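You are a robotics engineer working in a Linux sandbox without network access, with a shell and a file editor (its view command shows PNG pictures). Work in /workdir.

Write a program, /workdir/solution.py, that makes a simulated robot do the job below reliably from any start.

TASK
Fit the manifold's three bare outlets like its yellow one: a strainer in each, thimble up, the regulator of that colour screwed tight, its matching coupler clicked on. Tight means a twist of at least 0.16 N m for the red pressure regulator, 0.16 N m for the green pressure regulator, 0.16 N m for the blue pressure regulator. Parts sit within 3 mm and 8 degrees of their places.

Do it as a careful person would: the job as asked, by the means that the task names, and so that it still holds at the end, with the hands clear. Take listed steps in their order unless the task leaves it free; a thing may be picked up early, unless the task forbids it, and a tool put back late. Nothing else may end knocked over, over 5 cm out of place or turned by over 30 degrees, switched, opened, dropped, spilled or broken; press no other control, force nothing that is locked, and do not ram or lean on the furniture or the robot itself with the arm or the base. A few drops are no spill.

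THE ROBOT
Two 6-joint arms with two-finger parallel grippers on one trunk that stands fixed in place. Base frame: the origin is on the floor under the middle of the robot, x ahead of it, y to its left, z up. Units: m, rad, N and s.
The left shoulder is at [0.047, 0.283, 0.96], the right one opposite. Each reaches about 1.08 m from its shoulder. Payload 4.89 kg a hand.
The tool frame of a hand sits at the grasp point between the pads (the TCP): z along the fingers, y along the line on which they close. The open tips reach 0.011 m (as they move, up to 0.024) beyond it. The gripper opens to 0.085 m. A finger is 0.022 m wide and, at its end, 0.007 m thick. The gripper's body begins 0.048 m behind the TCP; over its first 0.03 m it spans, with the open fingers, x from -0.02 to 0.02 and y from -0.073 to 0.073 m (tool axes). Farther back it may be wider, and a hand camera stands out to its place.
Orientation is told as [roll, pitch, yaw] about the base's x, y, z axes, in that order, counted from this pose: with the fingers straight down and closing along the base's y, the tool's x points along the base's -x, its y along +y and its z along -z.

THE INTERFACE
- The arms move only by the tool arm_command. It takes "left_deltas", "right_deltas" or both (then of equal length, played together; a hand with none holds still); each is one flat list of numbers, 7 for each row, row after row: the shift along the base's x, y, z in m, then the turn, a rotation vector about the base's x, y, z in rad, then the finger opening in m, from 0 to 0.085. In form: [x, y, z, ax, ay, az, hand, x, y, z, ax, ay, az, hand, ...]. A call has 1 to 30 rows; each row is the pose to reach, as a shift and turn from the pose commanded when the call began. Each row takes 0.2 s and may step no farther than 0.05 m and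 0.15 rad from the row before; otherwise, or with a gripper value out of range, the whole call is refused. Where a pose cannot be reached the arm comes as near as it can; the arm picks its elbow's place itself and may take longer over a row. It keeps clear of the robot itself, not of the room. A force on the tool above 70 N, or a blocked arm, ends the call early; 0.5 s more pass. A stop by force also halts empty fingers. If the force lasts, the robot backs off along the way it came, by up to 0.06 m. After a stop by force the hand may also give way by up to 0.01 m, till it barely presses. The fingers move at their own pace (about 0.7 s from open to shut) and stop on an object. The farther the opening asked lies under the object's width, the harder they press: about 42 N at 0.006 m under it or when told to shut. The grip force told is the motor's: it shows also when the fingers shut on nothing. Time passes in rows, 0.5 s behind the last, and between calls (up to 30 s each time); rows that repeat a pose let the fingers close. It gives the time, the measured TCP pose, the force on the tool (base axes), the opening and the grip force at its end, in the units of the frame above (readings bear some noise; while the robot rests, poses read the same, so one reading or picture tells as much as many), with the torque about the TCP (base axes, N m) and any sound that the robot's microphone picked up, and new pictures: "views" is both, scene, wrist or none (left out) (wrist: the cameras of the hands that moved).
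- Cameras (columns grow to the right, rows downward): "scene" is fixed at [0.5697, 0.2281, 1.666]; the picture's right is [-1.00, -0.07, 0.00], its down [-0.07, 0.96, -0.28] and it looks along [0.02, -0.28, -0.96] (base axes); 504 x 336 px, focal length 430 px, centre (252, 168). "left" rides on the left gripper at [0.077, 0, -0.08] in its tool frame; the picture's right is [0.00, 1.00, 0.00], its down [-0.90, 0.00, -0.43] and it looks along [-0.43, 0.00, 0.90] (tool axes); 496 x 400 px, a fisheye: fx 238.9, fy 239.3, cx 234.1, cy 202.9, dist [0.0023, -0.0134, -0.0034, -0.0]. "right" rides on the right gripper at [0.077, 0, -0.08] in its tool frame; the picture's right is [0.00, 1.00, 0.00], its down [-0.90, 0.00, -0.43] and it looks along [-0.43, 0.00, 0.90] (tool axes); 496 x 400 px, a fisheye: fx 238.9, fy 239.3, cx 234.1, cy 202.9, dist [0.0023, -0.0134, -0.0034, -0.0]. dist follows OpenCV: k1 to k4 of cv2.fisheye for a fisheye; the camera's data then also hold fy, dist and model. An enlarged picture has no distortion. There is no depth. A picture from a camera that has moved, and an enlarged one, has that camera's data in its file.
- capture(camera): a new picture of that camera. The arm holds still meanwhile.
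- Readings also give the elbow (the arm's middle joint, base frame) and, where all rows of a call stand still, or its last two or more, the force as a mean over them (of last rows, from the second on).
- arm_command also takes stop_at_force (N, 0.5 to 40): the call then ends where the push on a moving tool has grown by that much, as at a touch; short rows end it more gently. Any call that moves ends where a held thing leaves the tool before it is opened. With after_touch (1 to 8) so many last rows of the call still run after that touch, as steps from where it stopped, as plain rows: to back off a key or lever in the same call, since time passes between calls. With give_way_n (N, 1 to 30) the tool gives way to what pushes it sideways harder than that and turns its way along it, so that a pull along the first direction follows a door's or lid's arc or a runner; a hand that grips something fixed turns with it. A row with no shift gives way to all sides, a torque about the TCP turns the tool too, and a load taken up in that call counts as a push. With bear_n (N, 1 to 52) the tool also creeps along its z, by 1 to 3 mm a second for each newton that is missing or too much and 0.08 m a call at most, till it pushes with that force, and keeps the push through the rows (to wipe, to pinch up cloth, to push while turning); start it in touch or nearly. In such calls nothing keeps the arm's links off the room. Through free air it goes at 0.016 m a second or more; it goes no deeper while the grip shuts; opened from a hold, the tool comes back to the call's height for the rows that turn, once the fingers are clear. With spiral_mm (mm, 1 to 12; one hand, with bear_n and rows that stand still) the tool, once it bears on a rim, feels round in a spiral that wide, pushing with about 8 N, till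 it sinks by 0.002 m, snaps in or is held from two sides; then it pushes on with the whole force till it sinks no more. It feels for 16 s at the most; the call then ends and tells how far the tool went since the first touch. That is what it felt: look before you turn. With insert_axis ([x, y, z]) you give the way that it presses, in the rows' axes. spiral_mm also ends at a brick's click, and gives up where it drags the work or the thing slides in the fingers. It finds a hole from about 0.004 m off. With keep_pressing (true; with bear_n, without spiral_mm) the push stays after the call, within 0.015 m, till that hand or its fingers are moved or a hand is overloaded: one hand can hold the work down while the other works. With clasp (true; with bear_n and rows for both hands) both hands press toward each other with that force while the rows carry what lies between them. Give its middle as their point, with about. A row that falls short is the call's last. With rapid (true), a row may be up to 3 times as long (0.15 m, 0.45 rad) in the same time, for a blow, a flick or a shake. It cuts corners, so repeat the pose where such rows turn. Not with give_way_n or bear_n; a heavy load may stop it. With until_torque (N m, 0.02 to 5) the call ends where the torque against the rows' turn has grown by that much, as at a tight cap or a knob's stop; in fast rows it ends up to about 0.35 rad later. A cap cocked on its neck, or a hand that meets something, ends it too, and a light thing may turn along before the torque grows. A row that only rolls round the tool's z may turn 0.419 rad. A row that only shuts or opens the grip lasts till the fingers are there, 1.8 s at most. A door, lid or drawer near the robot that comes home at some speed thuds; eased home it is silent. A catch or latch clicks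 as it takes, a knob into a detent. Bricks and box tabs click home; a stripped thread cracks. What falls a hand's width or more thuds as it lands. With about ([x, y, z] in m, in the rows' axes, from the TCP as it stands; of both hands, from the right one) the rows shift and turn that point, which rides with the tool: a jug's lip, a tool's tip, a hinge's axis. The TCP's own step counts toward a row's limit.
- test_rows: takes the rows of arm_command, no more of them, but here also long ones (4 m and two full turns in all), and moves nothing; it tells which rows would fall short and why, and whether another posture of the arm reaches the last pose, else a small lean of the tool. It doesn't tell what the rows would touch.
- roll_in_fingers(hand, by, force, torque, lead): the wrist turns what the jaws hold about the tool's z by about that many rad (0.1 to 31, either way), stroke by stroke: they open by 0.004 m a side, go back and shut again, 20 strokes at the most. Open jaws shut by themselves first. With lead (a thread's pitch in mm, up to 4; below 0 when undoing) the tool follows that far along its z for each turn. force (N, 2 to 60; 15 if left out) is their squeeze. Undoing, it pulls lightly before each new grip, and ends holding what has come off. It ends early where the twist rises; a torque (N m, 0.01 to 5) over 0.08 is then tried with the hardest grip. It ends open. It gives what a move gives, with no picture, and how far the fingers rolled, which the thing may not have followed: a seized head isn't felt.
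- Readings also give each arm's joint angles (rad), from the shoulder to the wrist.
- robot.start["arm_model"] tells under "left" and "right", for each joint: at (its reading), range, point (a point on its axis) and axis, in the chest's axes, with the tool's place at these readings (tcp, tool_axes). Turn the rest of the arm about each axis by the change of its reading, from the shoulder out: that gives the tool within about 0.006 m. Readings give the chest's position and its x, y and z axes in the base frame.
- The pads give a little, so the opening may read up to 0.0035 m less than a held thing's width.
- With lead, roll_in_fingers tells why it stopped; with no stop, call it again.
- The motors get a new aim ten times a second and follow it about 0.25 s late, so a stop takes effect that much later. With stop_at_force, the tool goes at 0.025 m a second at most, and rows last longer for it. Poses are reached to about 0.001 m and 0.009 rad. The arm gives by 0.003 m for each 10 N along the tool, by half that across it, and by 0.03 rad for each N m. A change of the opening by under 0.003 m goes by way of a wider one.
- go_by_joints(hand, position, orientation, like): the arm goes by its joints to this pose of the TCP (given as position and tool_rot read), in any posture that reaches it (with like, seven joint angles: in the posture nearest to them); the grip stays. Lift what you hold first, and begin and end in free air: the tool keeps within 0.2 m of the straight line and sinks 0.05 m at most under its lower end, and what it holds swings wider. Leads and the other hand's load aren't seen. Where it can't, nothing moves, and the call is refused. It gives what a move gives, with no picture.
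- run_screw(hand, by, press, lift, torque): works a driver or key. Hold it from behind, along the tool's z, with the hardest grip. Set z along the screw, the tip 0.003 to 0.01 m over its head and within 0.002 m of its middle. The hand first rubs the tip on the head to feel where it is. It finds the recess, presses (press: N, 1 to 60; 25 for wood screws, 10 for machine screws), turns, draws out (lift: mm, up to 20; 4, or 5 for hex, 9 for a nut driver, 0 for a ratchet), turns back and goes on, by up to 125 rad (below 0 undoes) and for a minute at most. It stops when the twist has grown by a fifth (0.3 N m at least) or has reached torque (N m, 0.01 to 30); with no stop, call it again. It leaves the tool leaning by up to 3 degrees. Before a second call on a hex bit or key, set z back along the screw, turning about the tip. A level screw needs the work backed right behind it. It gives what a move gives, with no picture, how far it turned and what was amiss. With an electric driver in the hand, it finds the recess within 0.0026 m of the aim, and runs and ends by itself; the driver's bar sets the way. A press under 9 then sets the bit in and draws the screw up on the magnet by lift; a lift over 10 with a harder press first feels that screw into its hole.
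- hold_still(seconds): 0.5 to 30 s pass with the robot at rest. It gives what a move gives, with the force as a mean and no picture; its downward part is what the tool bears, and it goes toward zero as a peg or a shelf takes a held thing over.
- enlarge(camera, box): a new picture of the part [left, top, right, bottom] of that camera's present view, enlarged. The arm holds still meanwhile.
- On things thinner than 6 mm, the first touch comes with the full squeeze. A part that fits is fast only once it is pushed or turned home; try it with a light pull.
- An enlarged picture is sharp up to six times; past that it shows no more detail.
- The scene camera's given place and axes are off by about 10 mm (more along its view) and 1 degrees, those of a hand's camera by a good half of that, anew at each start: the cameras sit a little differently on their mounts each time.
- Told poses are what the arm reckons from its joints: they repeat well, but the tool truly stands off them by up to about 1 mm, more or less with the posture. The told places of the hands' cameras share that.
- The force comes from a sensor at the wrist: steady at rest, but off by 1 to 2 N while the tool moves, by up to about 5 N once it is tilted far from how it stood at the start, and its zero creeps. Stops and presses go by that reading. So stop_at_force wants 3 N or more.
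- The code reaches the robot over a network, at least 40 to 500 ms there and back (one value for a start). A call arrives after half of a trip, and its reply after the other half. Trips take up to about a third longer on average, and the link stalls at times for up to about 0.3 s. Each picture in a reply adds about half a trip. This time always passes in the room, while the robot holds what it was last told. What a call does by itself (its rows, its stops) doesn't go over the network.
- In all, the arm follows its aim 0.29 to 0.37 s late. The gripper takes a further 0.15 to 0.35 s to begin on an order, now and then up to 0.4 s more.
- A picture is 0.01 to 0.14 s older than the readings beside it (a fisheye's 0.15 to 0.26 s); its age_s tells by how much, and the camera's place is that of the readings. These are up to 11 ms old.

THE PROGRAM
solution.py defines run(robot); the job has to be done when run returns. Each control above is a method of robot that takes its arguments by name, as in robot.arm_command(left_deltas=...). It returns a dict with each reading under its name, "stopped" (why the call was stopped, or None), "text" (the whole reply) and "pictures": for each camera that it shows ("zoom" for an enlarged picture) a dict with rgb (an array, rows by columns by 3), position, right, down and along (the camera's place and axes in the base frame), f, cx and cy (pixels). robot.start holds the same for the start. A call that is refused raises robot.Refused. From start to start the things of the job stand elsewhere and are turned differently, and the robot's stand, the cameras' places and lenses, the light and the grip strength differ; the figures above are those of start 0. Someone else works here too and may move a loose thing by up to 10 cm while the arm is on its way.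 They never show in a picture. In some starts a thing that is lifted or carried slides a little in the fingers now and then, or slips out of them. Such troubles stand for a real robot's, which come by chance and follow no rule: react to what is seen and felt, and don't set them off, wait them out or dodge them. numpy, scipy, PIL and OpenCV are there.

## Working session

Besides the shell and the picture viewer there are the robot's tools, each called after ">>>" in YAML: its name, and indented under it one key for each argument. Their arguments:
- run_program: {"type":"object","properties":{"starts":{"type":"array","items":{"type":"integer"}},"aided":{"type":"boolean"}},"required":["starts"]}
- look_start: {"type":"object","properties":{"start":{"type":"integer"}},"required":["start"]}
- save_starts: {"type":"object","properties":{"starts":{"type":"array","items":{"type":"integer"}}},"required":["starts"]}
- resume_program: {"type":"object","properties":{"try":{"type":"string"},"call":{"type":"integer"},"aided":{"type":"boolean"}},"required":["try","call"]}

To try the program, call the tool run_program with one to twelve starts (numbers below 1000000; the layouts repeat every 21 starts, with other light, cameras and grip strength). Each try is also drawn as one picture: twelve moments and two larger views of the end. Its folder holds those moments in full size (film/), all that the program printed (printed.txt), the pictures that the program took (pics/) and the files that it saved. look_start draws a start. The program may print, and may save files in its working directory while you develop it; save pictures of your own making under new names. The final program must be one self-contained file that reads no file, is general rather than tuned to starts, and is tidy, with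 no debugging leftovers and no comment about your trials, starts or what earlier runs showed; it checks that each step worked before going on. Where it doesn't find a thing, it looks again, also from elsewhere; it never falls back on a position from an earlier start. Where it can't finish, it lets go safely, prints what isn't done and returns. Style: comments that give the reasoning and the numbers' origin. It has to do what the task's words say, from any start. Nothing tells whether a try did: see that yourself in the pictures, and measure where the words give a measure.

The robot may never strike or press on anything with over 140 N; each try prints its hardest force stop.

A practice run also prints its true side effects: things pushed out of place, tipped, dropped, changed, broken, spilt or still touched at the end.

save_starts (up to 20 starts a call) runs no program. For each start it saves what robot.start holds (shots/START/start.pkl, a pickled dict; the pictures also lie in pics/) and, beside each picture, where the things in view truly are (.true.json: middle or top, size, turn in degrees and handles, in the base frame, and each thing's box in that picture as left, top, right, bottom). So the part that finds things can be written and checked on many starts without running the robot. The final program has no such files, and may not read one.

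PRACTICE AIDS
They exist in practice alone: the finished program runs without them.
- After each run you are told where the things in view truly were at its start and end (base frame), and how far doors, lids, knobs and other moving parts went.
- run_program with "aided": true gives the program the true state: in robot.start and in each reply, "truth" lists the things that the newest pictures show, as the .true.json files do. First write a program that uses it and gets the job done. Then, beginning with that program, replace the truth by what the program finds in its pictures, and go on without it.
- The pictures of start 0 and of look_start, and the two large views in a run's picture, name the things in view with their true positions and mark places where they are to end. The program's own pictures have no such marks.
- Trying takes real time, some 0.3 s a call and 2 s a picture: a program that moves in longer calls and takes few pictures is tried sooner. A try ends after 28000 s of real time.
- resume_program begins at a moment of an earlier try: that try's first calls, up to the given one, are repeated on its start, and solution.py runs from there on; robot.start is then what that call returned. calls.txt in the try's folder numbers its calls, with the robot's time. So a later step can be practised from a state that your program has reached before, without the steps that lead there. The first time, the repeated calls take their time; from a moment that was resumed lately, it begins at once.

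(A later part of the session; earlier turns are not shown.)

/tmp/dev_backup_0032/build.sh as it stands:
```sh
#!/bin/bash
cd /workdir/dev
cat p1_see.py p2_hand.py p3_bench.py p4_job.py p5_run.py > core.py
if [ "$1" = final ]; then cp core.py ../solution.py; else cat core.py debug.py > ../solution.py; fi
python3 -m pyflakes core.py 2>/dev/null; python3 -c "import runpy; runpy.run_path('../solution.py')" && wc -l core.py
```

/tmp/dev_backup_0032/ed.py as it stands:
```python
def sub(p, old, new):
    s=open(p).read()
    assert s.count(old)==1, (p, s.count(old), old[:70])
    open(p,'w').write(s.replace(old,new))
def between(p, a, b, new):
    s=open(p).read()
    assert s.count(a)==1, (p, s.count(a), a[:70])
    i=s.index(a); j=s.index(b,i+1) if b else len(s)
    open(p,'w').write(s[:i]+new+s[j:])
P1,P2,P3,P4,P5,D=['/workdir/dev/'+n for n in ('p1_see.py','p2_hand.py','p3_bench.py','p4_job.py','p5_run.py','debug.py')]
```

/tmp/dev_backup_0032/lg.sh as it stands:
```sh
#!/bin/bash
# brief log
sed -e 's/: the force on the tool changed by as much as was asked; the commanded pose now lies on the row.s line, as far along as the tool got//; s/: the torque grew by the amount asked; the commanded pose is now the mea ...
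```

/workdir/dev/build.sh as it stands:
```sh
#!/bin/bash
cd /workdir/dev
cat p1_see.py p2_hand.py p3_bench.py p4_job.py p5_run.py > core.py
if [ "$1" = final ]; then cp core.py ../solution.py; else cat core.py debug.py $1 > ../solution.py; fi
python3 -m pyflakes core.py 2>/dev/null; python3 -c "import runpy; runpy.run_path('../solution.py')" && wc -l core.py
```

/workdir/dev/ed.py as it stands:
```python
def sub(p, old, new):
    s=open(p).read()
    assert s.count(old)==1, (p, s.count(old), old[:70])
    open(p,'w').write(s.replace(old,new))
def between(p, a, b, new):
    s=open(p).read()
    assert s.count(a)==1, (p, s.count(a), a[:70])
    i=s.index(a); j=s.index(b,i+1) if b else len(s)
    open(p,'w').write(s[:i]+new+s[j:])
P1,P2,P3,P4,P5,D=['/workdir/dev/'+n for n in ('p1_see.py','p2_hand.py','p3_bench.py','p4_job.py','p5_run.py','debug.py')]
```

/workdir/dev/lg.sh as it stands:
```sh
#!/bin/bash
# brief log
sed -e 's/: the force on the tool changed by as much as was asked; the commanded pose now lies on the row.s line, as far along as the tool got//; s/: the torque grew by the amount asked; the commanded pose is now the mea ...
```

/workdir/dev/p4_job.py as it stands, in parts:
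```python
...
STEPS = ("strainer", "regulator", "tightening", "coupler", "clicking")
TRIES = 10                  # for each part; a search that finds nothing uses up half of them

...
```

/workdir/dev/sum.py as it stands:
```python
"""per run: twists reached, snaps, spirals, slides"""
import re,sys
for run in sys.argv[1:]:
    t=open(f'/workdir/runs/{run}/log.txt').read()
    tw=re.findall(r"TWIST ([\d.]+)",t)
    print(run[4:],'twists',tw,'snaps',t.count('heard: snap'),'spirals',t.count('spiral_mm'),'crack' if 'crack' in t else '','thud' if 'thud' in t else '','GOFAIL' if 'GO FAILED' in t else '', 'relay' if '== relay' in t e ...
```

```bash
cd /workdir/dev; python3 - <<'E'
from ed import *
sub(P4, "TRIES = 10                  # for each part; a search that finds nothing uses up half of them", "TRIES = 16                  # for each part; a search that finds nothing uses up half of them")
E
./build.sh; cat p1_see.py
```

```text
1673 core.py
"""Fit the manifold's three bare outlets like its yellow one.

The program finds the manifold, calibrates each hand camera on its outlets and
then sets the three strainers, screws down the three regulators and clicks on
the three couplers.  Every part is a body of revolution, so one matcher finds
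it on the bench, in the fingers and in its seat.  Units: m, rad, N; the tables
of sizes are in mm.
"""
import itertools
from dataclasses import dataclass, replace
from functools import lru_cache

import cv2
import numpy as np
from scipy.optimize import least_squares
from scipy.spatial.transform import Rotation

MM = 0.001
UP = np.array([0.0, 0.0, 1.0])
CIRCLE = np.array([[np.cos(a), np.sin(a), 0.0] for a in np.arange(32) * np.pi / 16])
COLOURS = ("red", "green", "blue")


# ------------------------------------------------------------------- shapes

class Shape:
    """A body of revolution, given by the corners (radius, height, marks) of its section.

    Marks: "e", the corner shows as an edge; "w", the wall up to the next corner
    shows as an outline; "c", that wall has the part's colour.
    """

    def __init__(self, name, corners):
        self.name = name
        self.section = np.array([corner[:2] for corner in corners]) * MM
        self.marks = [corner[2] for corner in corners]
        self.radius, self.height = self.section.max(axis=0)
        self.walls = [i for i in range(len(corners) - 1)
                      if corners[i + 1][1] > corners[i][1]]
        painted = [self.section[i:i + 2, 1] for i in self.walls if "c" in self.marks[i]]
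        self.paint_height = (np.min(painted) + np.max(painted)) / 2

    def contains(self, radius, height):
        inside = np.zeros(radius.shape, bool)
        for (r0, h0), (r1, h1) in zip(self.section, self.section[1:]):
            if h0 != h1:
                crossing = r0 + (height - h0) * (r1 - r0) / (h1 - h0)
                inside ^= ((h0 > height) != (h1 > height)) & (radius < crossing)
        return inside

    def contour(self, eye):
        """Points and tangents of the edges that an eye sees, all in the shape's frame."""
        def ring(radius, height, angles):
            return np.stack(np.broadcast_arrays(
                radius * np.cos(angles), radius * np.sin(angles), height), axis=-1)

        points, tangents = [], []
        for i, (radius, height) in enumerate(self.section):
            if "e" in self.marks[i]:
                angles = np.arange(0, 2 * np.pi, 1.2 * MM / radius)
                points.append(ring(radius, height, angles))
                tangents.append(ring(1.0, 0.0, angles + np.pi / 2))
            if "w" in self.marks[i]:
                widening, rise = self.section[i + 1] - self.section[i]
                cosine = (radius + widening / rise * (eye[2] - height)) / np.hypot(*eye[:2])
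                steps = np.arange(0.6 * MM, rise, 1.2 * MM) / rise
                for side in (-1, 1) if abs(cosine) < 1 else ():
                    angle = np.arctan2(eye[1], eye[0]) + side * np.arccos(cosine)
                    points.append(ring(radius + widening * steps, height + rise * steps, angle))
                    tangents.append(np.tile(ring(widening / rise, 1.0, angle), (len(steps), 1)))
        points, tangents = np.vstack(points), np.vstack(tangents)
        sight = unit(eye - points)[:, None] * np.geomspace(0.4 * MM, 80 * MM, 30)[:, None]
        sight += points[:, None]
        hidden = self.contains(np.hypot(sight[..., 0], sight[..., 1]) + 0.02 * MM, sight[..., 2])
        seen = ~hidden.any(axis=1)
        return points[seen], tangents[seen]


# The sections were measured by triangulation in enlarged pictures, to about 0.1 mm.
STRAINER = Shape("strainer", [
    (0, 0, ""), (9.5, 0, "ewc"), (9.5, 6, "e"), (6.8, 6, "c"), (6.8, 7, "ew"), (6.8, 19, "w"),
    (4.6, 22, "e"), (0, 22, "")])
REGULATOR = Shape("regulator", [
    (0, 0, ""), (17.5, 0, "ew"), (17.5, 12.3, "e"), (16, 12.3, "ewc"), (16, 38, "ewc"),
    (11, 42.7, "e"), (10.5, 42.7, ""), (10.5, 45.2, ""), (7.95, 45.2, "w"), (7.95, 57, "e"),
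    (7.95, 59, "ew"), (7.95, 61, ""), (6, 64.5, ""), (0, 64.5, "")])
COUPLER = Shape("coupler", [
    (0, 0, ""), (14, 0, "ewc"), (14, 20, "ec"), (13, 21, ""), (12, 21, "ew"), (12, 28.6, "ew"),
    (5.7, 33.6, "w"), (5.7, 43, "w"), (4.8, 48.7, "e"), (3.5, 48.7, "e"), (0, 48.7, "")])
# An outlet's height counts from its rim: coloured collar, threaded spigot, counterbore.
OUTLET = Shape("outlet", [
    (0, -21.2, ""), (18, -21.2, "ewc"), (18, -12.3, "e"), (13, -12.3, "ew"), (13, 0, "e"),
    (10, 0, "e"), (10, -5.2, ""), (5.85, -5.2, "e"), (0, -5.2, "")])


@dataclass(frozen=True)
class WayIn:
    """The heights of a part's foot over the outlet's rim on the way to its place, found by touch."""
    entry: float        # where it first comes down over something
    inside: float       # a foot lower than this has found the way in
    rest: float         # where its own weight leaves it
    home: float


WAYS = {STRAINER: WayIn(*np.array([0, -2.5, -5.1, -5.1]) * MM),
        REGULATOR: WayIn(*np.array([17, -2.5, -5.2, -10.2]) * MM),
        COUPLER: WayIn(*np.array([54.3, 50, 43.3, 34.5]) * MM)}
# The slope of a fallen part's axis: it rests on two of its rims, or else leans with its top on something.
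LYING_SLOPES = {STRAINER: [-0.205], REGULATOR: [-0.058, 0.5], COUPLER: [0.0, -0.23, 0.5]}
THREAD_TURN = 6 * np.pi     # from where a regulator rests to its seat
# In N m.  Over the thread's last 0.45 rad the seal's drag grows to 0.29; then the nut bottoms.
RUNS_FREE, TIGHT, BOTTOMED = 0.07, 0.16, 0.35
OUTLET_SPACING = 72 * MM
RIM_OVER_BENCH = 67 * MM
USUAL_BENCH = 0.72      # a workbench's height: it only aims the first look, then it is measured


@dataclass(eq=False)
class Body:
    """A shape somewhere: foot is the middle of its base, axis points to its top."""
    shape: Shape
    colour: str
    foot: np.ndarray
    axis: np.ndarray
    score: float = 0.0

    def at(self, height):
        return self.foot + height * self.axis

    def frame(self):
        # Any direction that no resting part points along will do to fix the turn about the axis.
        across = unit(np.cross(self.axis, [0.6, 0.48, 0.64]))
        return np.column_stack([across, np.cross(self.axis, across), self.axis])

    def upright(self):
        return self.axis[2] > 0.9

    def rights_itself(self):
        """Whether it would rock on to its foot if let go; its weight acts at about 0.4 of its height."""
        return np.arccos(min(self.axis[2], 1)) < 0.8 * np.arctan(self.shape.radius / (0.4 * self.shape.height))

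    def kind(self):
        return self.shape, self.colour

    def rings(self):
        """Points round the body, one ring for each corner of its section."""
        radii, heights = self.shape.section.T[:, :, None, None]
        return self.foot + radii * (CIRCLE @ self.frame().T) + heights * self.axis

    def slices(self):
        """The body as convex pieces, each given by its corner points."""
        rings = self.rings()
        return [rings[i:i + 2].reshape(-1, 3) for i in self.shape.walls]

    def columns(self):
        """Upright columns (x, y, radius, top) that hold the body between them."""
        radii, heights = self.shape.section.T
        centres = self.foot + heights[:, None] * self.axis
        return np.column_stack([centres[:, :2], radii, centres[:, 2] + radii * np.hypot(*self.axis[:2])])


def unit(vectors):
    return vectors / np.linalg.norm(vectors, axis=-1, keepdims=True)


def level(heading):
    return np.array([np.cos(heading), np.sin(heading), 0.0])


def turn(vector):
    return Rotation.from_rotvec(vector).as_matrix()


def wrapped(angle):
    return (angle + np.pi) % (2 * np.pi) - np.pi


def apart(a, b):
    """The distance of two points as seen from above."""
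    return float(np.hypot(a[0] - b[0], a[1] - b[1]))


def resting(shape, colour, bench, middle, heading=0.0, slope=np.pi / 2):
    """A body on the bench, its coloured middle over a point and its axis at a slope above level."""
    axis = np.cos(slope) * level(heading) + np.sin(slope) * UP
    foot = np.array([middle[0], middle[1], 0.0]) - shape.paint_height * axis
    foot[2] = bench + np.max(shape.section @ [np.cos(slope), -np.sin(slope)])
    return Body(shape, colour, foot, axis)


# ----------------------------------------------------------------- pictures

WOOD = np.array([1.16, 1.0, 0.84])      # the bench's red, green and blue in neutral light
ROOM = np.array([1.09, 1.0, 0.90])      # the same for bench and floor together


def gains_for(pixels, wanted):
    """Channel gains that take a camera's colour cast out, from pixels of a known colour."""
    pixels = pixels.reshape(-1, 3).astype(float)
    pixels = pixels[(pixels.min(axis=1) > 45) & (pixels.max(axis=1) < 235)]
    if len(pixels) < 100:
        return np.ones(3)
    return wanted / np.median(pixels / pixels[:, 1:2], axis=0)


class Camera:
    """The camera of a picture; mount is its offset and turn from the place that is told."""

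    def __init__(self, picture, mount=np.zeros(6)):
        self.picture = picture
        self.focal = np.array([picture["f"], picture.get("fy", picture["f"])])
        self.centre = np.array([picture["cx"], picture["cy"]])
        self.fisheye = picture.get("model") == "fisheye"
        self.size = np.array(picture["rgb"].shape[1::-1])
        self.place(mount)

    def place(self, mount):
        told = np.column_stack([self.picture[key] for key in ("right", "down", "along")])
        self.eye = self.picture["position"] + told @ mount[:3]
        self.axes = told @ turn(mount[3:])

    def bend(self, angle):
        return angle * np.polyval([*self.picture["dist"][::-1], 1.0], angle ** 2)

    def project(self, points):
        local = (points - self.eye) @ self.axes
        if self.fisheye:
            off = np.maximum(np.hypot(local[..., 0], local[..., 1]), 1e-9)
            stretch = self.bend(np.minimum(np.arctan2(off, local[..., 2]), 1.6)) / off
        else:
            stretch = 1 / np.maximum(local[..., 2], 1e-3)
        return self.centre + self.focal * local[..., :2] * stretch[..., None]

    def point_at(self, pixel, height):
        """Where a pixel's ray meets a level plane; None if it runs too flat to tell."""
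        plane = (np.asarray(pixel) - self.centre) / self.focal
        if self.fisheye:
            angles = np.linspace(0, 1.5, 150)
            bent = max(np.hypot(*plane), 1e-9)
            plane = plane / bent * np.tan(np.interp(bent, self.bend(angles), angles))
        ray = unit(self.axes @ [*plane, 1.0])
        return self.eye + ray * (height - self.eye[2]) / ray[2] if ray[2] < -0.3 else None

    def scale(self, point):
        """Pixels to the metre at a point."""
        side = unit(np.cross(point - self.eye, self.axes[:, 1]))
        return np.linalg.norm(self.project(point + side * MM) - self.project(point)) / MM

    def draw(self, canvas, points, value, corner=0):
        """Fills the outline of a convex solid on a canvas that begins at a corner pixel."""
        pixels = np.clip(self.project(points), -2e4, 2e4) - corner - 0.5
        hull = cv2.convexHull(np.round(pixels * 8).astype(np.int32))
        cv2.fillConvexPoly(canvas, hull, value, shift=3)


class View(Camera):
    """A picture with its colours set right, its paints from 0 to 1 and a mask of what is in view."""

    def __init__(self, picture, mount=np.zeros(6), gains=None):
        super().__init__(picture, mount)
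        gains = gains_for(picture["rgb"], ROOM) if gains is None else gains
        self.rgb = cv2.GaussianBlur((picture["rgb"] * gains).astype(np.float32), (0, 0), 0.8)
        self.clear = np.zeros(self.rgb.shape[:2], np.float32)
        self.clear[2:-2, 2:-2] = 1
        r, g, b = cv2.split(self.rgb + 10)      # the 10 keeps the grain of black from counting
        between = (r + b) / 2                   # is the green of both wood and grey, to within 2 %

        def excess(high, low, start, full):
            return np.clip(((high - low) / (high + low) - start) / (full - start), 0, 1)

        # Each ramp starts past what wood and grey reach and ends at the paint in shadow.
        self.paint = {"red": excess(between, g, 0.02, 0.07) * excess(r, g, 0.05, 0.10),
                      "green": excess(g, between, 0.02, 0.07) * excess(g, r, -0.04, 0.0),
                      "blue": excess(b, r, 0.045, 0.13),
                      "yellow": excess(g, b, 0.19, 0.32) * (1 - excess(r, g, 0.16, 0.24)) * (r > g)}

    def cover(self, solids, margin=1):
        """Masks convex solids, and a margin of pixels round them, as hiding the view."""
        canvas = np.zeros(self.clear.shape, np.uint8)
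        for points in solids:
            self.draw(canvas, points, 1)
        self.clear[widen(canvas, margin) > 0] = 0

    def share_seen(self, body):
        """How much of a body's length is in clear view."""
        heights = np.linspace(0, body.shape.height, 12)[None, :, None]
        return sample(self.clear, self.project(body.at(heights))).mean()

    def silhouette(self, body, corner, side):
        """A window of the picture with 1 where the body shows and 2 where its colour does."""
        canvas = np.zeros((side, side), np.uint8)
        eye_height = (self.eye - body.foot) @ body.axis
        farness = [abs(body.shape.section[i:i + 2, 1].mean() - eye_height) for i in body.shape.walls]
        slices = body.slices()
        for n in np.argsort(farness)[::-1]:
            self.draw(canvas, slices[n], 1 + ("c" in body.shape.marks[body.shape.walls[n]]), corner)
        return canvas


def sample(image, pixels):
    """An image's values at a two-dimensional array of pixels; 0 outside of it."""
    pixels = (pixels - 0.5).astype(np.float32)
    return cv2.remap(image, pixels[..., 0], pixels[..., 1], cv2.INTER_LINEAR)


def widen(mask, pixels):
    side = 2 * int(round(pixels)) + 1
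    return cv2.dilate(mask.astype(np.uint8), cv2.getStructuringElement(cv2.MORPH_ELLIPSE, (side, side)))


def match_colour(view, body, span):
    """Slides a body level by up to `span` to where its colour fits best; scores 0 to 1."""
    middle = body.at(body.shape.paint_height)
    pixel, scale = view.project(middle), view.scale(middle)
    if (np.abs(pixel - view.size / 2) > view.size / 2).any():
        return replace(body, score=0.0)
    half, slack = int(scale * (body.shape.radius + 18 * MM)), int(scale * span) + 1
    corner = np.round(pixel).astype(int) - half
    drawn = view.silhouette(body, corner, 2 * half)
    wanted = (drawn == 2).astype(np.float32)
    # The colour must be missing on the body's other faces and on a band round the painted one.
    judged = np.maximum(widen(wanted, 3 * MM * scale), drawn > 0).astype(np.float32)
    shift = np.float32([[1, 0, slack - corner[0]], [0, 1, slack - corner[1]]])

    def overlap(image, template):
        window = cv2.warpAffine(image, shift, (2 * (half + slack),) * 2, flags=cv2.INTER_NEAREST)
        return np.maximum(cv2.matchTemplate(window, template, cv2.TM_CCORR), 0)

    paint, area = view.paint[body.colour] * view.clear, wanted.sum() + 1
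    shown = np.maximum(overlap(view.clear, wanted), 0.6 * area)
    likeness = overlap(paint, wanted) / np.sqrt(shown * (overlap(paint ** 2, judged) + 0.03 * area))
    _, score, _, best = cv2.minMaxLoc(likeness)
    moved = view.point_at(pixel + best - slack, middle[2])
    if moved is None:
        return replace(body, score=0.0)
    return replace(body, foot=body.foot + moved - middle, score=score)


class Trace:
    """The picture's edges that lie within `span` of a body's contour."""

    def __init__(self, view, body, span):
        frame = body.frame()
        points, tangents = body.shape.contour((view.eye - body.foot) @ frame)
        placed = body.foot + points @ frame.T
        pixels = view.project(placed)
        along = view.project(placed + 0.1 * MM * tangents @ frame.T) - pixels + 1e-9
        keep = sample(view.clear, pixels[None])[0] > 0.9
        self.view, self.scale = view, view.scale(body.at(body.shape.paint_height))
        self.tried = max(int(keep.sum()), len(keep) // 2)
        keep[0] |= not keep.any()
        points, pixels, normals = points[keep], pixels[keep], unit(along[keep, ::-1] * [-1, 1])

        reach = np.ceil(max(2.0, span * self.scale))
        steps = np.arange(-reach - 1, reach + 1.1, 0.5)
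        colours = sample(view.rgb, pixels[:, None] + normals[:, None] * steps[:, None])
        slope = np.linalg.norm(colours[:, 2:] - colours[:, :-2], axis=2)
        before, here, after = slope[:, :-2], slope[:, 1:-1], slope[:, 2:]
        steps = steps[2:-2]
        # An edge has to stand out from the grain, which is about 2 grey levels a pixel.
        peaks = (here >= before) & (here > after) & (here > 3.0)
        best = np.argmax(peaks * here * np.exp(-0.5 * (steps / reach) ** 2), axis=1)
        rows = np.arange(len(best))
        bulge = np.minimum(before - 2 * here + after, -1e-6)
        offsets = steps[best] + 0.25 * ((before - after) / bulge)[rows, best]
        found = peaks[rows, best]
        self.points, self.normals = points[found], normals[found]
        self.edges = (pixels + normals * offsets[:, None])[found]

    def misses(self, body):
        """How far the body's contour lies from the edges, in mm."""
        pixels = self.view.project(body.foot + self.points @ body.frame().T)
        return ((pixels - self.edges) * self.normals).sum(axis=1) / self.scale / MM

    def support(self, body):
        """The share of the contour that has an edge right on it."""
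        near = max(0.3, 0.8 / self.scale / MM)
        return np.count_nonzero(np.abs(self.misses(body)) < near) / self.tried


def match_edges(view, build, spreads):
    """Fits build(x), a body with x = 0 as first guess, to the edges; spreads is x's prior doubt."""
    x, spreads = np.zeros(len(spreads)), np.asarray(spreads)
    for span in (1.6, 1.0, 0.6):
        trace = Trace(view, build(x), span * MM)
        x = least_squares(lambda x: np.r_[trace.misses(build(x)), 0.3 * x / spreads], x,
                          loss="cauchy", f_scale=span / 4, x_scale=spreads, max_nfev=8).x
    return replace(build(x), score=trace.support(build(x)))


def match_pose(view, body, rise=0.01 * MM, lean=1e-4):
    """Edge fit of a body whose place is in doubt, and its height and lean by as much as given."""
    middle = body.at(body.shape.paint_height)

    def build(x):
        axis = turn(body.frame()[:, :2] @ x[3:]) @ body.axis
        return replace(body, foot=middle + x[:3] - body.shape.paint_height * axis, axis=axis)

    return match_edges(view, build, [5 * MM, 5 * MM, rise, lean, lean])


def match(view, body, span, **doubts):
    """Finds a body by its colour, then by its edges; the score is the product of both fits."""
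    guess = match_colour(view, body, span)
    if guess.score < 0.3:
        return replace(body, score=0.0)
    # Colour that is partly hidden pulls the guess aside, so the edges are tried from both places.
    found = max((match_pose(view, start, **doubts) for start in (guess, body)), key=lambda fit: fit.score)
    return replace(found, score=found.score * guess.score)


def find_manifold(view, bench):
    """The best row of a yellow stack and three coloured collars: its score and its outlets."""
    step, corner = 4 * MM, np.array([0.1, -1.0])
    grid = corner + step * np.mgrid[:275, :500].transpose(1, 2, 0)

    def from_above(image, height, blur):
        pixels = view.project(np.dstack([grid, np.full(grid.shape[:2], bench + height)]))
        return cv2.GaussianBlur(sample(image, pixels), (0, 0), blur / step)

    collar = RIM_OVER_BENCH + OUTLET.paint_height
    # A collar fills a quarter or more of the spot round its axis; more than that adds nothing.
    collars = {colour: np.minimum(from_above(view.paint[colour], collar, 11 * MM) * 4, 1)
               for colour in COLOURS}
    stack = np.prod([from_above(view.paint["yellow"], collar + rise, 9 * MM)
                     for rise in (0, 0.03, 0.06)], axis=0) ** (1 / 3)
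    red, _, blue = cv2.split(view.rgb + 6)
    grey = np.clip(1.5 - np.abs(np.log(red / blue)) / 0.18, 0, 1)
    pipe = from_above(grey, collar / 2, 6 * MM)

    cells = np.argwhere(stack > 0.15)[:, None]
    if not 0 < len(cells) < 20000:
        return 0.0, []
    headings = np.radians(np.arange(0, 360, 1.5))
    way = np.column_stack([np.cos(headings), np.sin(headings)]) * OUTLET_SPACING / step

    def along(image, places):
        return sample(image, (cells + places * way)[..., ::-1] + 0.5)

    common = np.sqrt(along(stack, 0)) * (0.2 + sum(along(pipe, n) for n in (0.5, 1.5, 2.5)) / 3)
    best = (0.0, [])
    for order in itertools.permutations(COLOURS):
        score = common * np.prod([along(collars[colour], n + 1) for n, colour in enumerate(order)], axis=0)
        cell, heading = np.unravel_index(score.argmax(), score.shape)
        if score.max() > best[0]:
            places = corner + step * (cells[cell] + np.arange(4)[:, None] * way[heading])
            outlets = [Body(OUTLET, colour, np.array([*place, bench + RIM_OVER_BENCH]), UP)
                       for colour, place in zip(("yellow", *order), places)]
            best = (float(score.max()), outlets)
    return best
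```

>>> run_program:
  starts: [77,78,79,80,81,82,83,84,85,86,87,88]

```text
start 77: the program ran to its end; ended at 699 s after 395 calls; force stops 0; side effects: none; picture: runs/033_start77/film.png
truly, at the start (base frame, m): thimble strainer middle [0.835, -0.15, 0.731], turned -153.0 degrees; thimble strainer middle [0.817, 0.252, 0.731], turned -63.0 degrees; thimble strainer middle [0.777, -0.15, 0.731], turned -174.0 degrees; red pressure regulator middle [0.723, -0.23, 0.752], turned -152.0 degrees; red hose coupler middle [0.714, 0.269, 0.744], turned 156.0 degrees; green pressure regulator middle [0.767, 0.19, 0.752], turned -5.0 degrees; green hose coupler middle [0.797, -0.055, 0.744], turned 27.0 degrees; blue pressure regulator middle [0.931, -0.021, 0.752], turned 150.0 degrees; blue hose coupler middle [0.95, -0.204, 0.744], turned 37.0 degrees
truly, at the end (base frame, m): thimble strainer middle [0.875, 0.003, 0.793], turned -142.0 degrees; thimble strainer middle [0.875, 0.075, 0.793], turned -33.0 degrees; thimble strainer middle [0.875, -0.068, 0.793], turned -173.0 degrees; red pressure regulator middle [0.875, 0.076, 0.809], turned -108.0 degrees; red hose coupler middle [0.875, 0.076, 0.846], turned 157.0 degrees; green pressure regulator middle [0.875, 0.004, 0.809], turned -5.0 degrees; green hose coupler middle [0.875, 0.004, 0.846], turned 27.0 degrees; blue pressure regulator middle [0.875, -0.068, 0.809], turned 172.0 degrees; blue hose coupler middle [0.875, -0.068, 0.846], turned 37.0 degrees
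[111] The strainer for the green outlet: the fingers did not close on the part.
[699] end, real seconds 722 cpu 32

start 78: the program ran to its end; ended at 889 s after 456 calls; force stops 0; side effects: none; picture: runs/033_start78/film.png
truly, at the start (base frame, m): thimble strainer middle [0.906, -0.222, 0.731], turned -79.0 degrees; thimble strainer middle [0.836, -0.04, 0.731], turned 61.0 degrees; thimble strainer middle [0.776, -0.22, 0.731], turned -165.0 degrees; red pressure regulator middle [0.69, 0.07, 0.752], turned 150.0 degrees; red hose coupler middle [0.856, 0.159, 0.744], turned 163.0 degrees; green pressure regulator middle [0.748, -0.16, 0.752], turned -124.0 degrees; green hose coupler middle [0.708, -0.087, 0.744], turned 166.0 degrees; blue pressure regulator middle [0.801, 0.044, 0.752], turned 110.0 degrees; blue hose coupler middle [0.724, -0.246, 0.744], turned -112.0 degrees
truly, at the end (base frame, m): thimble strainer middle [0.875, -0.025, 0.793], turned 84.0 degrees; thimble strainer middle [0.875, -0.096, 0.793], turned -150.0 degrees; red pressure regulator middle [0.875, -0.024, 0.809], turned 178.0 degrees; red hose coupler middle [0.875, -0.024, 0.846], turned 178.0 degrees; green pressure regulator middle [0.875, -0.096, 0.809], turned -125.0 degrees; green hose coupler middle [0.875, -0.096, 0.846], turned 166.0 degrees; blue pressure regulator middle [0.875, -0.168, 0.809], turned 111.0 degrees; blue hose coupler middle [0.875, -0.168, 0.846], turned -101.0 degrees
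[132] The strainer for the blue outlet: the fingers did not close on the part.
[326] Setting the regulator on the blue outlet: the part slipped and hangs by its neck.
[350] The regulator for the blue outlet: no regulator stands on the outlet.
[729] Setting the coupler on the blue outlet: the part slipped out of the fingers.
[741] The coupler for the blue outlet: no coupler stands on the outlet.
[888] end, real seconds 814 cpu 35

start 79: the program ran to its end; ended at 548 s after 356 calls; force stops 0; side effects: none; picture: runs/033_start79/film.png
truly, at the start (base frame, m): thimble strainer middle [0.688, 0.238, 0.731], turned -123.0 degrees; thimble strainer middle [0.795, 0.286, 0.731], turned -57.0 degrees; thimble strainer middle [0.838, 0.058, 0.731], turned -163.0 degrees; red pressure regulator middle [0.662, -0.174, 0.752], turned 84.0 degrees; red hose coupler middle [0.711, 0.407, 0.744], turned -83.0 degrees; green pressure regulator middle [0.659, 0.066, 0.752], turned -154.0 degrees; green hose coupler middle [0.662, 0.143, 0.744], turned 164.0 degrees; blue pressure regulator middle [0.618, 0.298, 0.752], turned 10.0 degrees; blue hose coupler middle [0.738, -0.093, 0.744], turned -135.0 degrees; red array lead middle [0.89, 0.607, 0.723]; sealed battery No. 1 middle [0.93, 0.2, 0.77], turned -86.0 degrees
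truly, at the end (base frame, m): thimble strainer middle [0.774, 0.054, 0.793], turned -124.0 degrees; thimble strainer middle [0.776, 0.126, 0.793], turned -65.0 degrees; thimble strainer middle [0.775, -0.018, 0.793], turned -163.0 degrees; red pressure regulator middle [0.775, 0.126, 0.809], turned 46.0 degrees; red hose coupler middle [0.775, 0.126, 0.846], turned -83.0 degrees; green pressure regulator middle [0.775, 0.054, 0.809], turned 176.0 degrees; green hose coupler middle [0.775, 0.054, 0.846], turned 165.0 degrees; blue pressure regulator middle [0.775, -0.018, 0.809], turned 10.0 degrees; blue hose coupler middle [0.775, -0.018, 0.846], turned -158.0 degrees
[548] end, real seconds 588 cpu 28

start 80: the program ran to its end; ended at 564 s after 365 calls; force stops 0; side effects: none; picture: runs/033_start80/film.png
truly, at the start (base frame, m): thimble strainer middle [0.701, -0.033, 0.731], turned 86.0 degrees; thimble strainer middle [0.696, 0.258, 0.731], turned -172.0 degrees; thimble strainer middle [0.653, 0.122, 0.731], turned 124.0 degrees; red pressure regulator middle [0.746, -0.179, 0.752], turned -150.0 degrees; red hose coupler middle [0.685, 0.068, 0.744], turned -94.0 degrees; green pressure regulator middle [0.83, -0.065, 0.752], turned -146.0 degrees; green hose coupler middle [0.831, -0.155, 0.744], turned 137.0 degrees; blue pressure regulator middle [0.837, 0.013, 0.752], turned 174.0 degrees; blue hose coupler middle [0.697, -0.267, 0.744], turned 88.0 degrees
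truly, at the end (base frame, m): thimble strainer middle [0.775, -0.118, 0.793], turned 85.0 degrees; thimble strainer middle [0.775, 0.026, 0.793], turned 158.0 degrees; thimble strainer middle [0.775, -0.046, 0.793], turned 123.0 degrees; red pressure regulator middle [0.775, 0.026, 0.809], turned 134.0 degrees; red hose coupler middle [0.775, 0.026, 0.846], turned -95.0 degrees; green pressure regulator middle [0.775, -0.046, 0.809], turned 176.0 degrees; green hose coupler middle [0.775, -0.046, 0.846], turned 129.0 degrees; blue pressure regulator middle [0.775, -0.118, 0.809], turned 173.0 degrees; blue hose coupler middle [0.775, -0.118, 0.846], turned 88.0 degrees
[564] end, real seconds 637 cpu 33

start 81: the program ran to its end; ended at 558 s after 357 calls; force stops 0; side effects: none; picture: runs/033_start81/film.png
truly, at the start (base frame, m): thimble strainer middle [0.417, 0.135, 0.731], turned -54.0 degrees; thimble strainer middle [0.598, -0.225, 0.731], turned -156.0 degrees; thimble strainer middle [0.531, -0.068, 0.731], turned -86.0 degrees; red pressure regulator middle [0.501, -0.238, 0.752], turned -22.0 degrees; red hose coupler middle [0.542, 0.198, 0.744], turned -26.0 degrees; green pressure regulator middle [0.506, -0.132, 0.752], turned 51.0 degrees; green hose coupler middle [0.54, -0.009, 0.744], turned 87.0 degrees; blue pressure regulator middle [0.642, 0.121, 0.752], turned -100.0 degrees; blue hose coupler middle [0.493, 0.115, 0.744], turned -63.0 degrees; sealed battery No. 2 middle [0.71, -0.08, 0.77], turned -93.0 degrees; measuring jug middle [0.78, -0.23, 0.792], turned 70.0 degrees; sealed battery No. 1 middle [0.73, 0.1, 0.77], turned -86.0 degrees; red array lead middle [0.69, 0.507, 0.723]; sponge middle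 [0.86, -0.06, 0.736]
truly, at the end (base frame, m): thimble strainer middle [0.575, 0.026, 0.793], turned -24.0 degrees; thimble strainer middle [0.575, -0.118, 0.793], turned -163.0 degrees; thimble strainer middle [0.575, -0.046, 0.793], turned -85.0 degrees; red pressure regulator middle [0.575, 0.026, 0.809], turned 23.0 degrees; red hose coupler middle [0.575, 0.026, 0.846], turned -3.0 degrees; green pressure regulator middle [0.575, -0.046, 0.809], turned 52.0 degrees; green hose coupler middle [0.575, -0.046, 0.846], turned 86.0 degrees; blue pressure regulator middle [0.575, -0.118, 0.809], turned -108.0 degrees; blue hose coupler middle [0.575, -0.118, 0.846], turned -49.0 degrees; red array lead middle [0.69, 0.507, 0.723]
[557] end, real seconds 599 cpu 34

start 82: the program ran to its end; ended at 566 s after 339 calls; force stops 0; side effects: none; picture: runs/033_start82/film.png
truly, at the start (base frame, m): thimble strainer middle [0.787, 0.27, 0.731], turned -45.0 degrees; thimble strainer middle [0.681, 0.32, 0.731], turned -137.0 degrees; thimble strainer middle [0.89, -0.185, 0.731], turned 68.0 degrees; red pressure regulator middle [0.869, -0.115, 0.752], turned 96.0 degrees; red hose coupler middle [0.842, 0.303, 0.744], turned -2.0 degrees; green pressure regulator middle [0.86, 0.061, 0.752], turned 74.0 degrees; green hose coupler middle [0.782, 0.018, 0.744], turned -26.0 degrees; blue pressure regulator middle [0.718, 0.028, 0.752], turned 14.0 degrees; blue hose coupler middle [0.667, 0.107, 0.744], turned 102.0 degrees
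truly, at the end (base frame, m): thimble strainer middle [0.825, 0.004, 0.793], turned -46.0 degrees; thimble strainer middle [0.825, 0.076, 0.793], turned -166.0 degrees; thimble strainer middle [0.825, -0.068, 0.793], turned 76.0 degrees; red pressure regulator middle [0.825, 0.076, 0.809], turned 142.0 degrees; red hose coupler middle [0.825, 0.076, 0.846], turned -2.0 degrees; green pressure regulator middle [0.825, 0.004, 0.809], turned 36.0 degrees; green hose coupler middle [0.825, 0.004, 0.846], turned -26.0 degrees; blue pressure regulator middle [0.825, -0.068, 0.809], turned 13.0 degrees; blue hose coupler middle [0.825, -0.068, 0.846], turned 102.0 degrees
[566] end, real seconds 614 cpu 36

start 83: the program ran to its end; ended at 563 s after 360 calls; force stops 0; side effects: none; picture: runs/033_start83/film.png
truly, at the start (base frame, m): thimble strainer middle [0.478, -0.093, 0.731], turned 110.0 degrees; thimble strainer middle [0.609, 0.248, 0.731], turned -126.0 degrees; thimble strainer middle [0.614, -0.046, 0.731], turned -169.0 degrees; red pressure regulator middle [0.428, -0.103, 0.752], turned -23.0 degrees; red hose coupler middle [0.533, 0.07, 0.744], turned -41.0 degrees; green pressure regulator middle [0.521, 0.279, 0.752], turned 147.0 degrees; green hose coupler middle [0.652, 0.141, 0.744], turned -98.0 degrees; blue pressure regulator middle [0.446, 0.018, 0.752], turned 164.0 degrees; blue hose coupler middle [0.545, -0.083, 0.744], turned -135.0 degrees; sealed battery No. 1 middle [0.73, 0.2, 0.77], turned -86.0 degrees; measuring jug middle [0.78, -0.13, 0.792], turned 70.0 degrees; tape measure middle [0.85, 0.2, 0.753], turned -60.0 degrees
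truly, at the end (base frame, m): thimble strainer middle [0.575, -0.018, 0.793], turned 104.0 degrees; thimble strainer middle [0.575, 0.126, 0.793], turned -160.0 degrees; thimble strainer middle [0.575, 0.054, 0.793], turned -169.0 degrees; red pressure regulator middle [0.575, 0.126, 0.809], turned -60.0 degrees; red hose coupler middle [0.575, 0.126, 0.846], turned -42.0 degrees; green pressure regulator middle [0.575, 0.054, 0.809], turned 124.0 degrees; green hose coupler middle [0.575, 0.054, 0.846], turned -83.0 degrees; blue pressure regulator middle [0.575, -0.018, 0.809], turned 165.0 degrees; blue hose coupler middle [0.575, -0.018, 0.846], turned -157.0 degrees
[563] end, real seconds 621 cpu 40

start 84: the program ran to its end; ended at 608 s after 350 calls; force stops 0; side effects: none; picture: runs/033_start84/film.png
truly, at the start (base frame, m): thimble strainer middle [0.686, 0.245, 0.731], turned 5.0 degrees; thimble strainer middle [0.742, 0.016, 0.731], turned -27.0 degrees; thimble strainer middle [0.605, 0.152, 0.731], turned -29.0 degrees; red pressure regulator middle [0.617, -0.134, 0.752], turned -59.0 degrees; red hose coupler middle [0.691, 0.169, 0.744], turned 37.0 degrees; green pressure regulator middle [0.693, -0.045, 0.752], turned -22.0 degrees; green hose coupler middle [0.62, -0.207, 0.744], turned 42.0 degrees; blue pressure regulator middle [0.634, 0.02, 0.752], turned -19.0 degrees; blue hose coupler middle [0.706, 0.105, 0.744], turned -174.0 degrees; sealed battery No. 2 middle [0.91, -0.08, 0.77], turned -93.0 degrees; measuring jug middle [0.98, -0.23, 0.792], turned 70.0 degrees
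truly, at the end (base frame, m): thimble strainer middle [0.775, 0.026, 0.793], turned 2.0 degrees; thimble strainer middle [0.775, -0.118, 0.793], turned -27.0 degrees; thimble strainer middle [0.775, -0.047, 0.793], turned -29.0 degrees; red pressure regulator middle [0.775, 0.026, 0.809], turned -104.0 degrees; red hose coupler middle [0.775, 0.026, 0.846], turned 52.0 degrees; green pressure regulator middle [0.775, -0.046, 0.809], turned -21.0 degrees; green hose coupler middle [0.775, -0.046, 0.846], turned 42.0 degrees; blue pressure regulator middle [0.775, -0.118, 0.809], turned 4.0 degrees; blue hose coupler middle [0.775, -0.118, 0.846], turned 156.0 degrees
[607] end, real seconds 650 cpu 35

start 85: the program ran to its end; ended at 614 s after 348 calls; force stops 0; side effects: none; picture: runs/033_start85/film.png
truly, at the start (base frame, m): thimble strainer middle [0.658, 0.245, 0.731], turned -40.0 degrees; thimble strainer middle [0.73, 0.246, 0.731], turned -66.0 degrees; thimble strainer middle [0.889, -0.104, 0.731], turned 152.0 degrees; red pressure regulator middle [0.75, 0.104, 0.752], turned -5.0 degrees; red hose coupler middle [0.853, 0.253, 0.744], turned 122.0 degrees; green pressure regulator middle [0.738, 0.011, 0.752], turned -40.0 degrees; green hose coupler middle [0.743, -0.101, 0.744], turned 149.0 degrees; blue pressure regulator middle [0.885, 0.071, 0.752], turned -6.0 degrees; blue hose coupler middle [0.685, -0.113, 0.744], turned 144.0 degrees
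truly, at the end (base frame, m): thimble strainer middle [0.825, 0.054, 0.793], turned -41.0 degrees; thimble strainer middle [0.825, 0.126, 0.793], turned -97.0 degrees; thimble strainer middle [0.825, -0.018, 0.793], turned 156.0 degrees; red pressure regulator middle [0.825, 0.126, 0.809], turned -50.0 degrees; red hose coupler middle [0.825, 0.126, 0.846], turned 92.0 degrees; green pressure regulator middle [0.825, 0.054, 0.809], turned -40.0 degrees; green hose coupler middle [0.825, 0.054, 0.846], turned 149.0 degrees; blue pressure regulator middle [0.825, -0.018, 0.809], turned 16.0 degrees; blue hose coupler middle [0.825, -0.018, 0.846], turned 144.0 degrees
[614] end, real seconds 636 cpu 30

start 86: the program ran to its end; ended at 1143 s after 554 calls; force stops 0; side effects: none; picture: runs/033_start86/film.png
truly, at the start (base frame, m): thimble strainer middle [0.812, 0.297, 0.731], turned 22.0 degrees; thimble strainer middle [0.789, -0.098, 0.731], turned -26.0 degrees; thimble strainer middle [0.735, -0.144, 0.731], turned -125.0 degrees; red pressure regulator middle [0.746, 0.095, 0.752], turned 68.0 degrees; red hose coupler middle [0.769, -0.026, 0.744], turned 102.0 degrees; green pressure regulator middle [0.872, 0.198, 0.752], turned -118.0 degrees; green hose coupler middle [0.853, -0.184, 0.744], turned 86.0 degrees; blue pressure regulator middle [0.938, 0.174, 0.752], turned -81.0 degrees; blue hose coupler middle [0.886, -0.035, 0.744], turned 89.0 degrees
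truly, at the end (base frame, m): red pressure regulator middle [0.925, 0.026, 0.809], turned 83.0 degrees; red hose coupler middle [0.925, 0.026, 0.846], turned 117.0 degrees; green pressure regulator middle [0.925, -0.046, 0.809], turned -118.0 degrees; green hose coupler middle [0.925, -0.046, 0.846], turned 85.0 degrees; blue pressure regulator middle [0.925, -0.118, 0.809], turned 25.0 degrees; blue hose coupler middle [0.925, -0.118, 0.846], turned 88.0 degrees
[1143] end, real seconds 996 cpu 39

start 87: the program ran to its end; ended at 611 s after 349 calls; force stops 0; side effects: none; picture: runs/033_start87/film.png
truly, at the start (base frame, m): thimble strainer middle [0.698, -0.187, 0.731], turned -93.0 degrees; thimble strainer middle [0.638, 0.118, 0.731], turned 112.0 degrees; thimble strainer middle [0.656, -0.214, 0.731], turned -130.0 degrees; red pressure regulator middle [0.605, -0.145, 0.752], turned -133.0 degrees; red hose coupler middle [0.763, 0.241, 0.744], turned 130.0 degrees; green pressure regulator middle [0.586, -0.028, 0.752], turned -71.0 degrees; green hose coupler middle [0.585, -0.232, 0.744], turned -35.0 degrees; blue pressure regulator middle [0.764, -0.09, 0.752], turned -12.0 degrees; blue hose coupler middle [0.679, -0.064, 0.744], turned -50.0 degrees; sealed battery No. 1 middle [0.88, 0.05, 0.77], turned -86.0 degrees
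truly, at the end (base frame, m): thimble strainer middle [0.724, -0.096, 0.793], turned -95.0 degrees; thimble strainer middle [0.725, -0.024, 0.793], turned 140.0 degrees; thimble strainer middle [0.725, -0.168, 0.793], turned -131.0 degrees; red pressure regulator middle [0.725, -0.024, 0.809], turned -88.0 degrees; red hose coupler middle [0.725, -0.024, 0.846], turned 135.0 degrees; green pressure regulator middle [0.725, -0.096, 0.809], turned -103.0 degrees; green hose coupler middle [0.725, -0.096, 0.846], turned -35.0 degrees; blue pressure regulator middle [0.725, -0.168, 0.809], turned -12.0 degrees; blue hose coupler middle [0.725, -0.168, 0.846], turned -57.0 degrees
[168] The regulator for the green outlet: the part is no longer where it was.
[611] end, real seconds 630 cpu 41

start 88: the program ran to its end; ended at 734 s after 399 calls; force stops 0; side effects: none; picture: runs/033_start88/film.png
truly, at the start (base frame, m): thimble strainer middle [0.61, -0.23, 0.731], turned -133.0 degrees; thimble strainer middle [0.633, 0.01, 0.731], turned -9.0 degrees; thimble strainer middle [0.663, -0.073, 0.731], turned 75.0 degrees; red pressure regulator middle [0.688, -0.309, 0.752], turned 24.0 degrees; red hose coupler middle [0.71, 0.237, 0.744], turned 51.0 degrees; green pressure regulator middle [0.671, 0.307, 0.752], turned 29.0 degrees; green hose coupler middle [0.762, -0.068, 0.744], turned -13.0 degrees; blue pressure regulator middle [0.592, 0.15, 0.752], turned 68.0 degrees; blue hose coupler middle [0.592, -0.077, 0.744], turned -5.0 degrees; sealed battery No. 1 middle [0.88, 0.05, 0.77], turned -86.0 degrees; sealed battery No. 2 middle [0.86, -0.13, 0.77], turned -93.0 degrees
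truly, at the end (base frame, m): red pressure regulator middle [0.725, -0.024, 0.809], turned 69.0 degrees; red hose coupler middle [0.725, -0.024, 0.846], turned -134.0 degrees; green pressure regulator middle [0.725, -0.096, 0.809], turned 28.0 degrees; green hose coupler middle [0.725, -0.096, 0.846], turned -13.0 degrees; blue pressure regulator middle [0.725, -0.168, 0.809], turned 38.0 degrees; blue hose coupler middle [0.725, -0.168, 0.846], turned -13.0 degrees
[587] Setting the coupler on the red outlet: the part slipped out of the fingers.
[599] The coupler for the red outlet: no coupler stands on the outlet.
[733] end, real seconds 767 cpu 40
```

```bash
cd /workdir; mkdir -p dev/bak033; cp dev/p?_*.py dev/bak033/; python3 dev/sum.py $(ls runs | grep ^033_) | cut -c1-250; dev/lg.sh 033_start77 | awk '/^\[ *(9[5-9]|10[0-9]|11[0-9]|12[0-5])\./' | cut -c1-240 | head -30; echo; dev/lg.sh 033_start78 | awk '/^\[ *(11[5-9]|12[0-9]|13[0-9]|14[0-5])\./' | cut -c1-240 | head -30
```

```text
start77 twists ['0.42', '0.40', '0.44'] snaps 3 spirals 0    
start78 twists ['0.41', '0.34', '0.48', '0.47'] snaps 3 spirals 0  thud GOFAIL 
start79 twists ['0.30', '0.44', '0.51', '0.39'] snaps 3 spirals 0    
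start80 twists ['0.58', '0.39', '0.47'] snaps 3 spirals 0    
start81 twists ['0.66', '0.58', '0.45'] snaps 3 spirals 0    
start82 twists ['0.53', '0.44', '0.50'] snaps 3 spirals 0    
start83 twists ['0.50', '0.45', '0.40'] snaps 3 spirals 0    
start84 twists ['0.39', '0.63', '0.54'] snaps 3 spirals 0    
start85 twists ['0.55', '0.38', '0.45'] snaps 3 spirals 1    
start86 twists ['0.36', '0.40', '0.03', '0.29', '0.38'] snaps 3 spirals 0    relay
start87 twists ['0.41', '0.47', '0.50'] snaps 3 spirals 0    
start88 twists ['0.37', '0.43', '0.41'] snaps 3 spirals 0  thud GOFAIL relay
[  95.6 #73]    settled [-0.5332 -0.6458 -0.9016  5.0114 -1.9721 -8.401 ]
[  97.3 #74]     {'saf': 6} -> stopped in row 5 [0.8748, -0.0678, 0.8139] F [-0.3, 0.1, 0.8] T [-0.05, 0.01, 0.0] w 0.0133
[  97.3 #74]    let go at red strainer [876.4 -67.5 782.5] ax s0.81 F [-0.3  0.1  0.8]
[  99.0 #75] == review ['strainer', 'blue']
[ 100.7 #77]    close pic 77 red strainer [876.  -68.  782.6] ax[ 0.03 -0.    1.  ] s0.75 c0.91 d[ 0.8 -0.1  0. ]
[ 100.7 #77] === FIT red strainer [ 835.7 -150.3  720.7] ax s0.79 -> green right cost 0.7 h8 tilt 0.10 aside 0 yaws 0.00 0.13
[ 100.7 #77] == pick ['red strainer [ 835.7 -150.3  720.7] ax s0.79', 'right cost 0.7 h8 tilt 0.10 aside 0 yaws 0.00 0.13']
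[ 103.6 #79] look right gr(767,190); rc(714,269); rs(817,252); gc(797,-55); rs(836,-150); br(931,-20); bc(950,-203); rr(724,-230)
[ 103.6 #80]    close pic 80 red strainer [ 835.9 -150.3  720.7] ax s0.82 c0.92 d[0.2 0.  0. ]
[ 109.5 #82]     {'saf': 6} -> None [0.8323, -0.1504, 0.7535] F [0.19, 0.69, -0.91] T [-0.08, 0.03, 0.0] w 0.0241
[ 111.4 #83] TROUBLE in pick the fingers did not close on the part
[ 111.4 #83] TROUBLE in pick the fingers did not close on the part
[ 111.4 #83] TROUBLE in fit the fingers did not close on the part
[ 111.4 #83] PRINT The strainer for the green outlet: the fingers did not close on the part.
[ 111.4 #83] == recover
[ 113.1 #84] === FIT red strainer [816.8 252.4 720.7] ax s0.75 -> red left cost 0.8 h8 tilt 0.00 aside 0 yaws 0.00 0.53
[ 117.8 #85] == pick ['red strainer [816.8 252.4 720.7] ax s0.75', 'left cost 0.8 h8 tilt 0.00 aside 0 yaws 0.00 0.53']
[ 121.6 #87] look left gr(767,190); rc(714,269); rs(817,252); gc(797,-55); br(931,-20); bc(950,-203); rr(724,-230)
[ 121.6 #88]    close pic 88 red strainer [816.7 252.4 720.7] ax s0.82 c0.94 d[-0.1  0.  -0. ]

[ 115.3 #71]     {'saf': 6} -> stopped in row 5 [0.8752, -0.0963, 0.8141] F [0.4, 0.4, 1.1] T [-0.06, 0.07, 0.01] w 0.0136
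[ 115.3 #71]    let go at red strainer [874.6 -96.3 781.9] ax s0.56 F [0.4 0.4 1.1]
[ 117.2 #72] == review ['strainer', 'green']
[ 119.2 #74]    close pic 74 red strainer [874.2 -97.  782.6] ax[ 0.02 -0.    1.  ] s0.75 c0.88 d[-0.6 -0.5  0. ]
[ 119.2 #74] === FIT red strainer [ 906.5 -222.3  720.7] ax s0.61 -> blue right cost 0.8 h8 tilt 0.00 aside 0 yaws -0.65 0.00
[ 119.2 #74] == pick ['red strainer [ 906.5 -222.3  720.7] ax s0.61', 'right cost 0.8 h8 tilt 0.00 aside 0 yaws -0.65 0.00']
[ 123.0 #76] look right gr(748,-160); gc(708,-87); bc(724,-247); rs(836,-40); rs(906,-222); br(802,44); rr(690,70); rc(856,158)
[ 123.0 #77]    close pic 77 red strainer [ 906.3 -222.3  720.7] ax s0.87 c0.93 d[-0.2  0.  -0. ]
[ 129.9 #79]     {'saf': 6} -> None [0.906, -0.222, 0.7534] F [-0.13, 0.45, 0.32] T [-0.07, -0.03, 0.02] w 0.0239
[ 132.3 #80] TROUBLE in pick the fingers did not close on the part
[ 132.3 #80] TROUBLE in pick the fingers did not close on the part
[ 132.3 #80] TROUBLE in fit the fingers did not close on the part
[ 132.3 #80] PRINT The strainer for the blue outlet: the fingers did not close on the part.
[ 132.3 #80] == recover
[ 134.2 #81] === FIT red strainer [835.5 -40.4 720.7] ax s0.80 -> red right cost 1.3 h8 tilt 0.10 aside 0 yaws 0.00 0.40
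[ 134.2 #81] == pick ['red strainer [835.5 -40.4 720.7] ax s0.80', 'right cost 1.3 h8 tilt 0.10 aside 0 yaws 0.00 0.40']
[ 138.1 #83] look right gr(748,-160); gc(708,-87); bc(724,-247); rs(836,-40); br(802,44); rr(690,70); rc(856,158)
[ 138.1 #84]    close pic 84 red strainer [835.8 -40.3 720.7] ax s0.84 c0.93 d[0.3 0.1 0. ]
[ 145.1 #86]     {'saf': 6} -> None [0.8333, -0.0406, 0.7536] F [-0.18, 0.02, -0.5] T [0.0, 0.01, 0.0] w 0.0239
```

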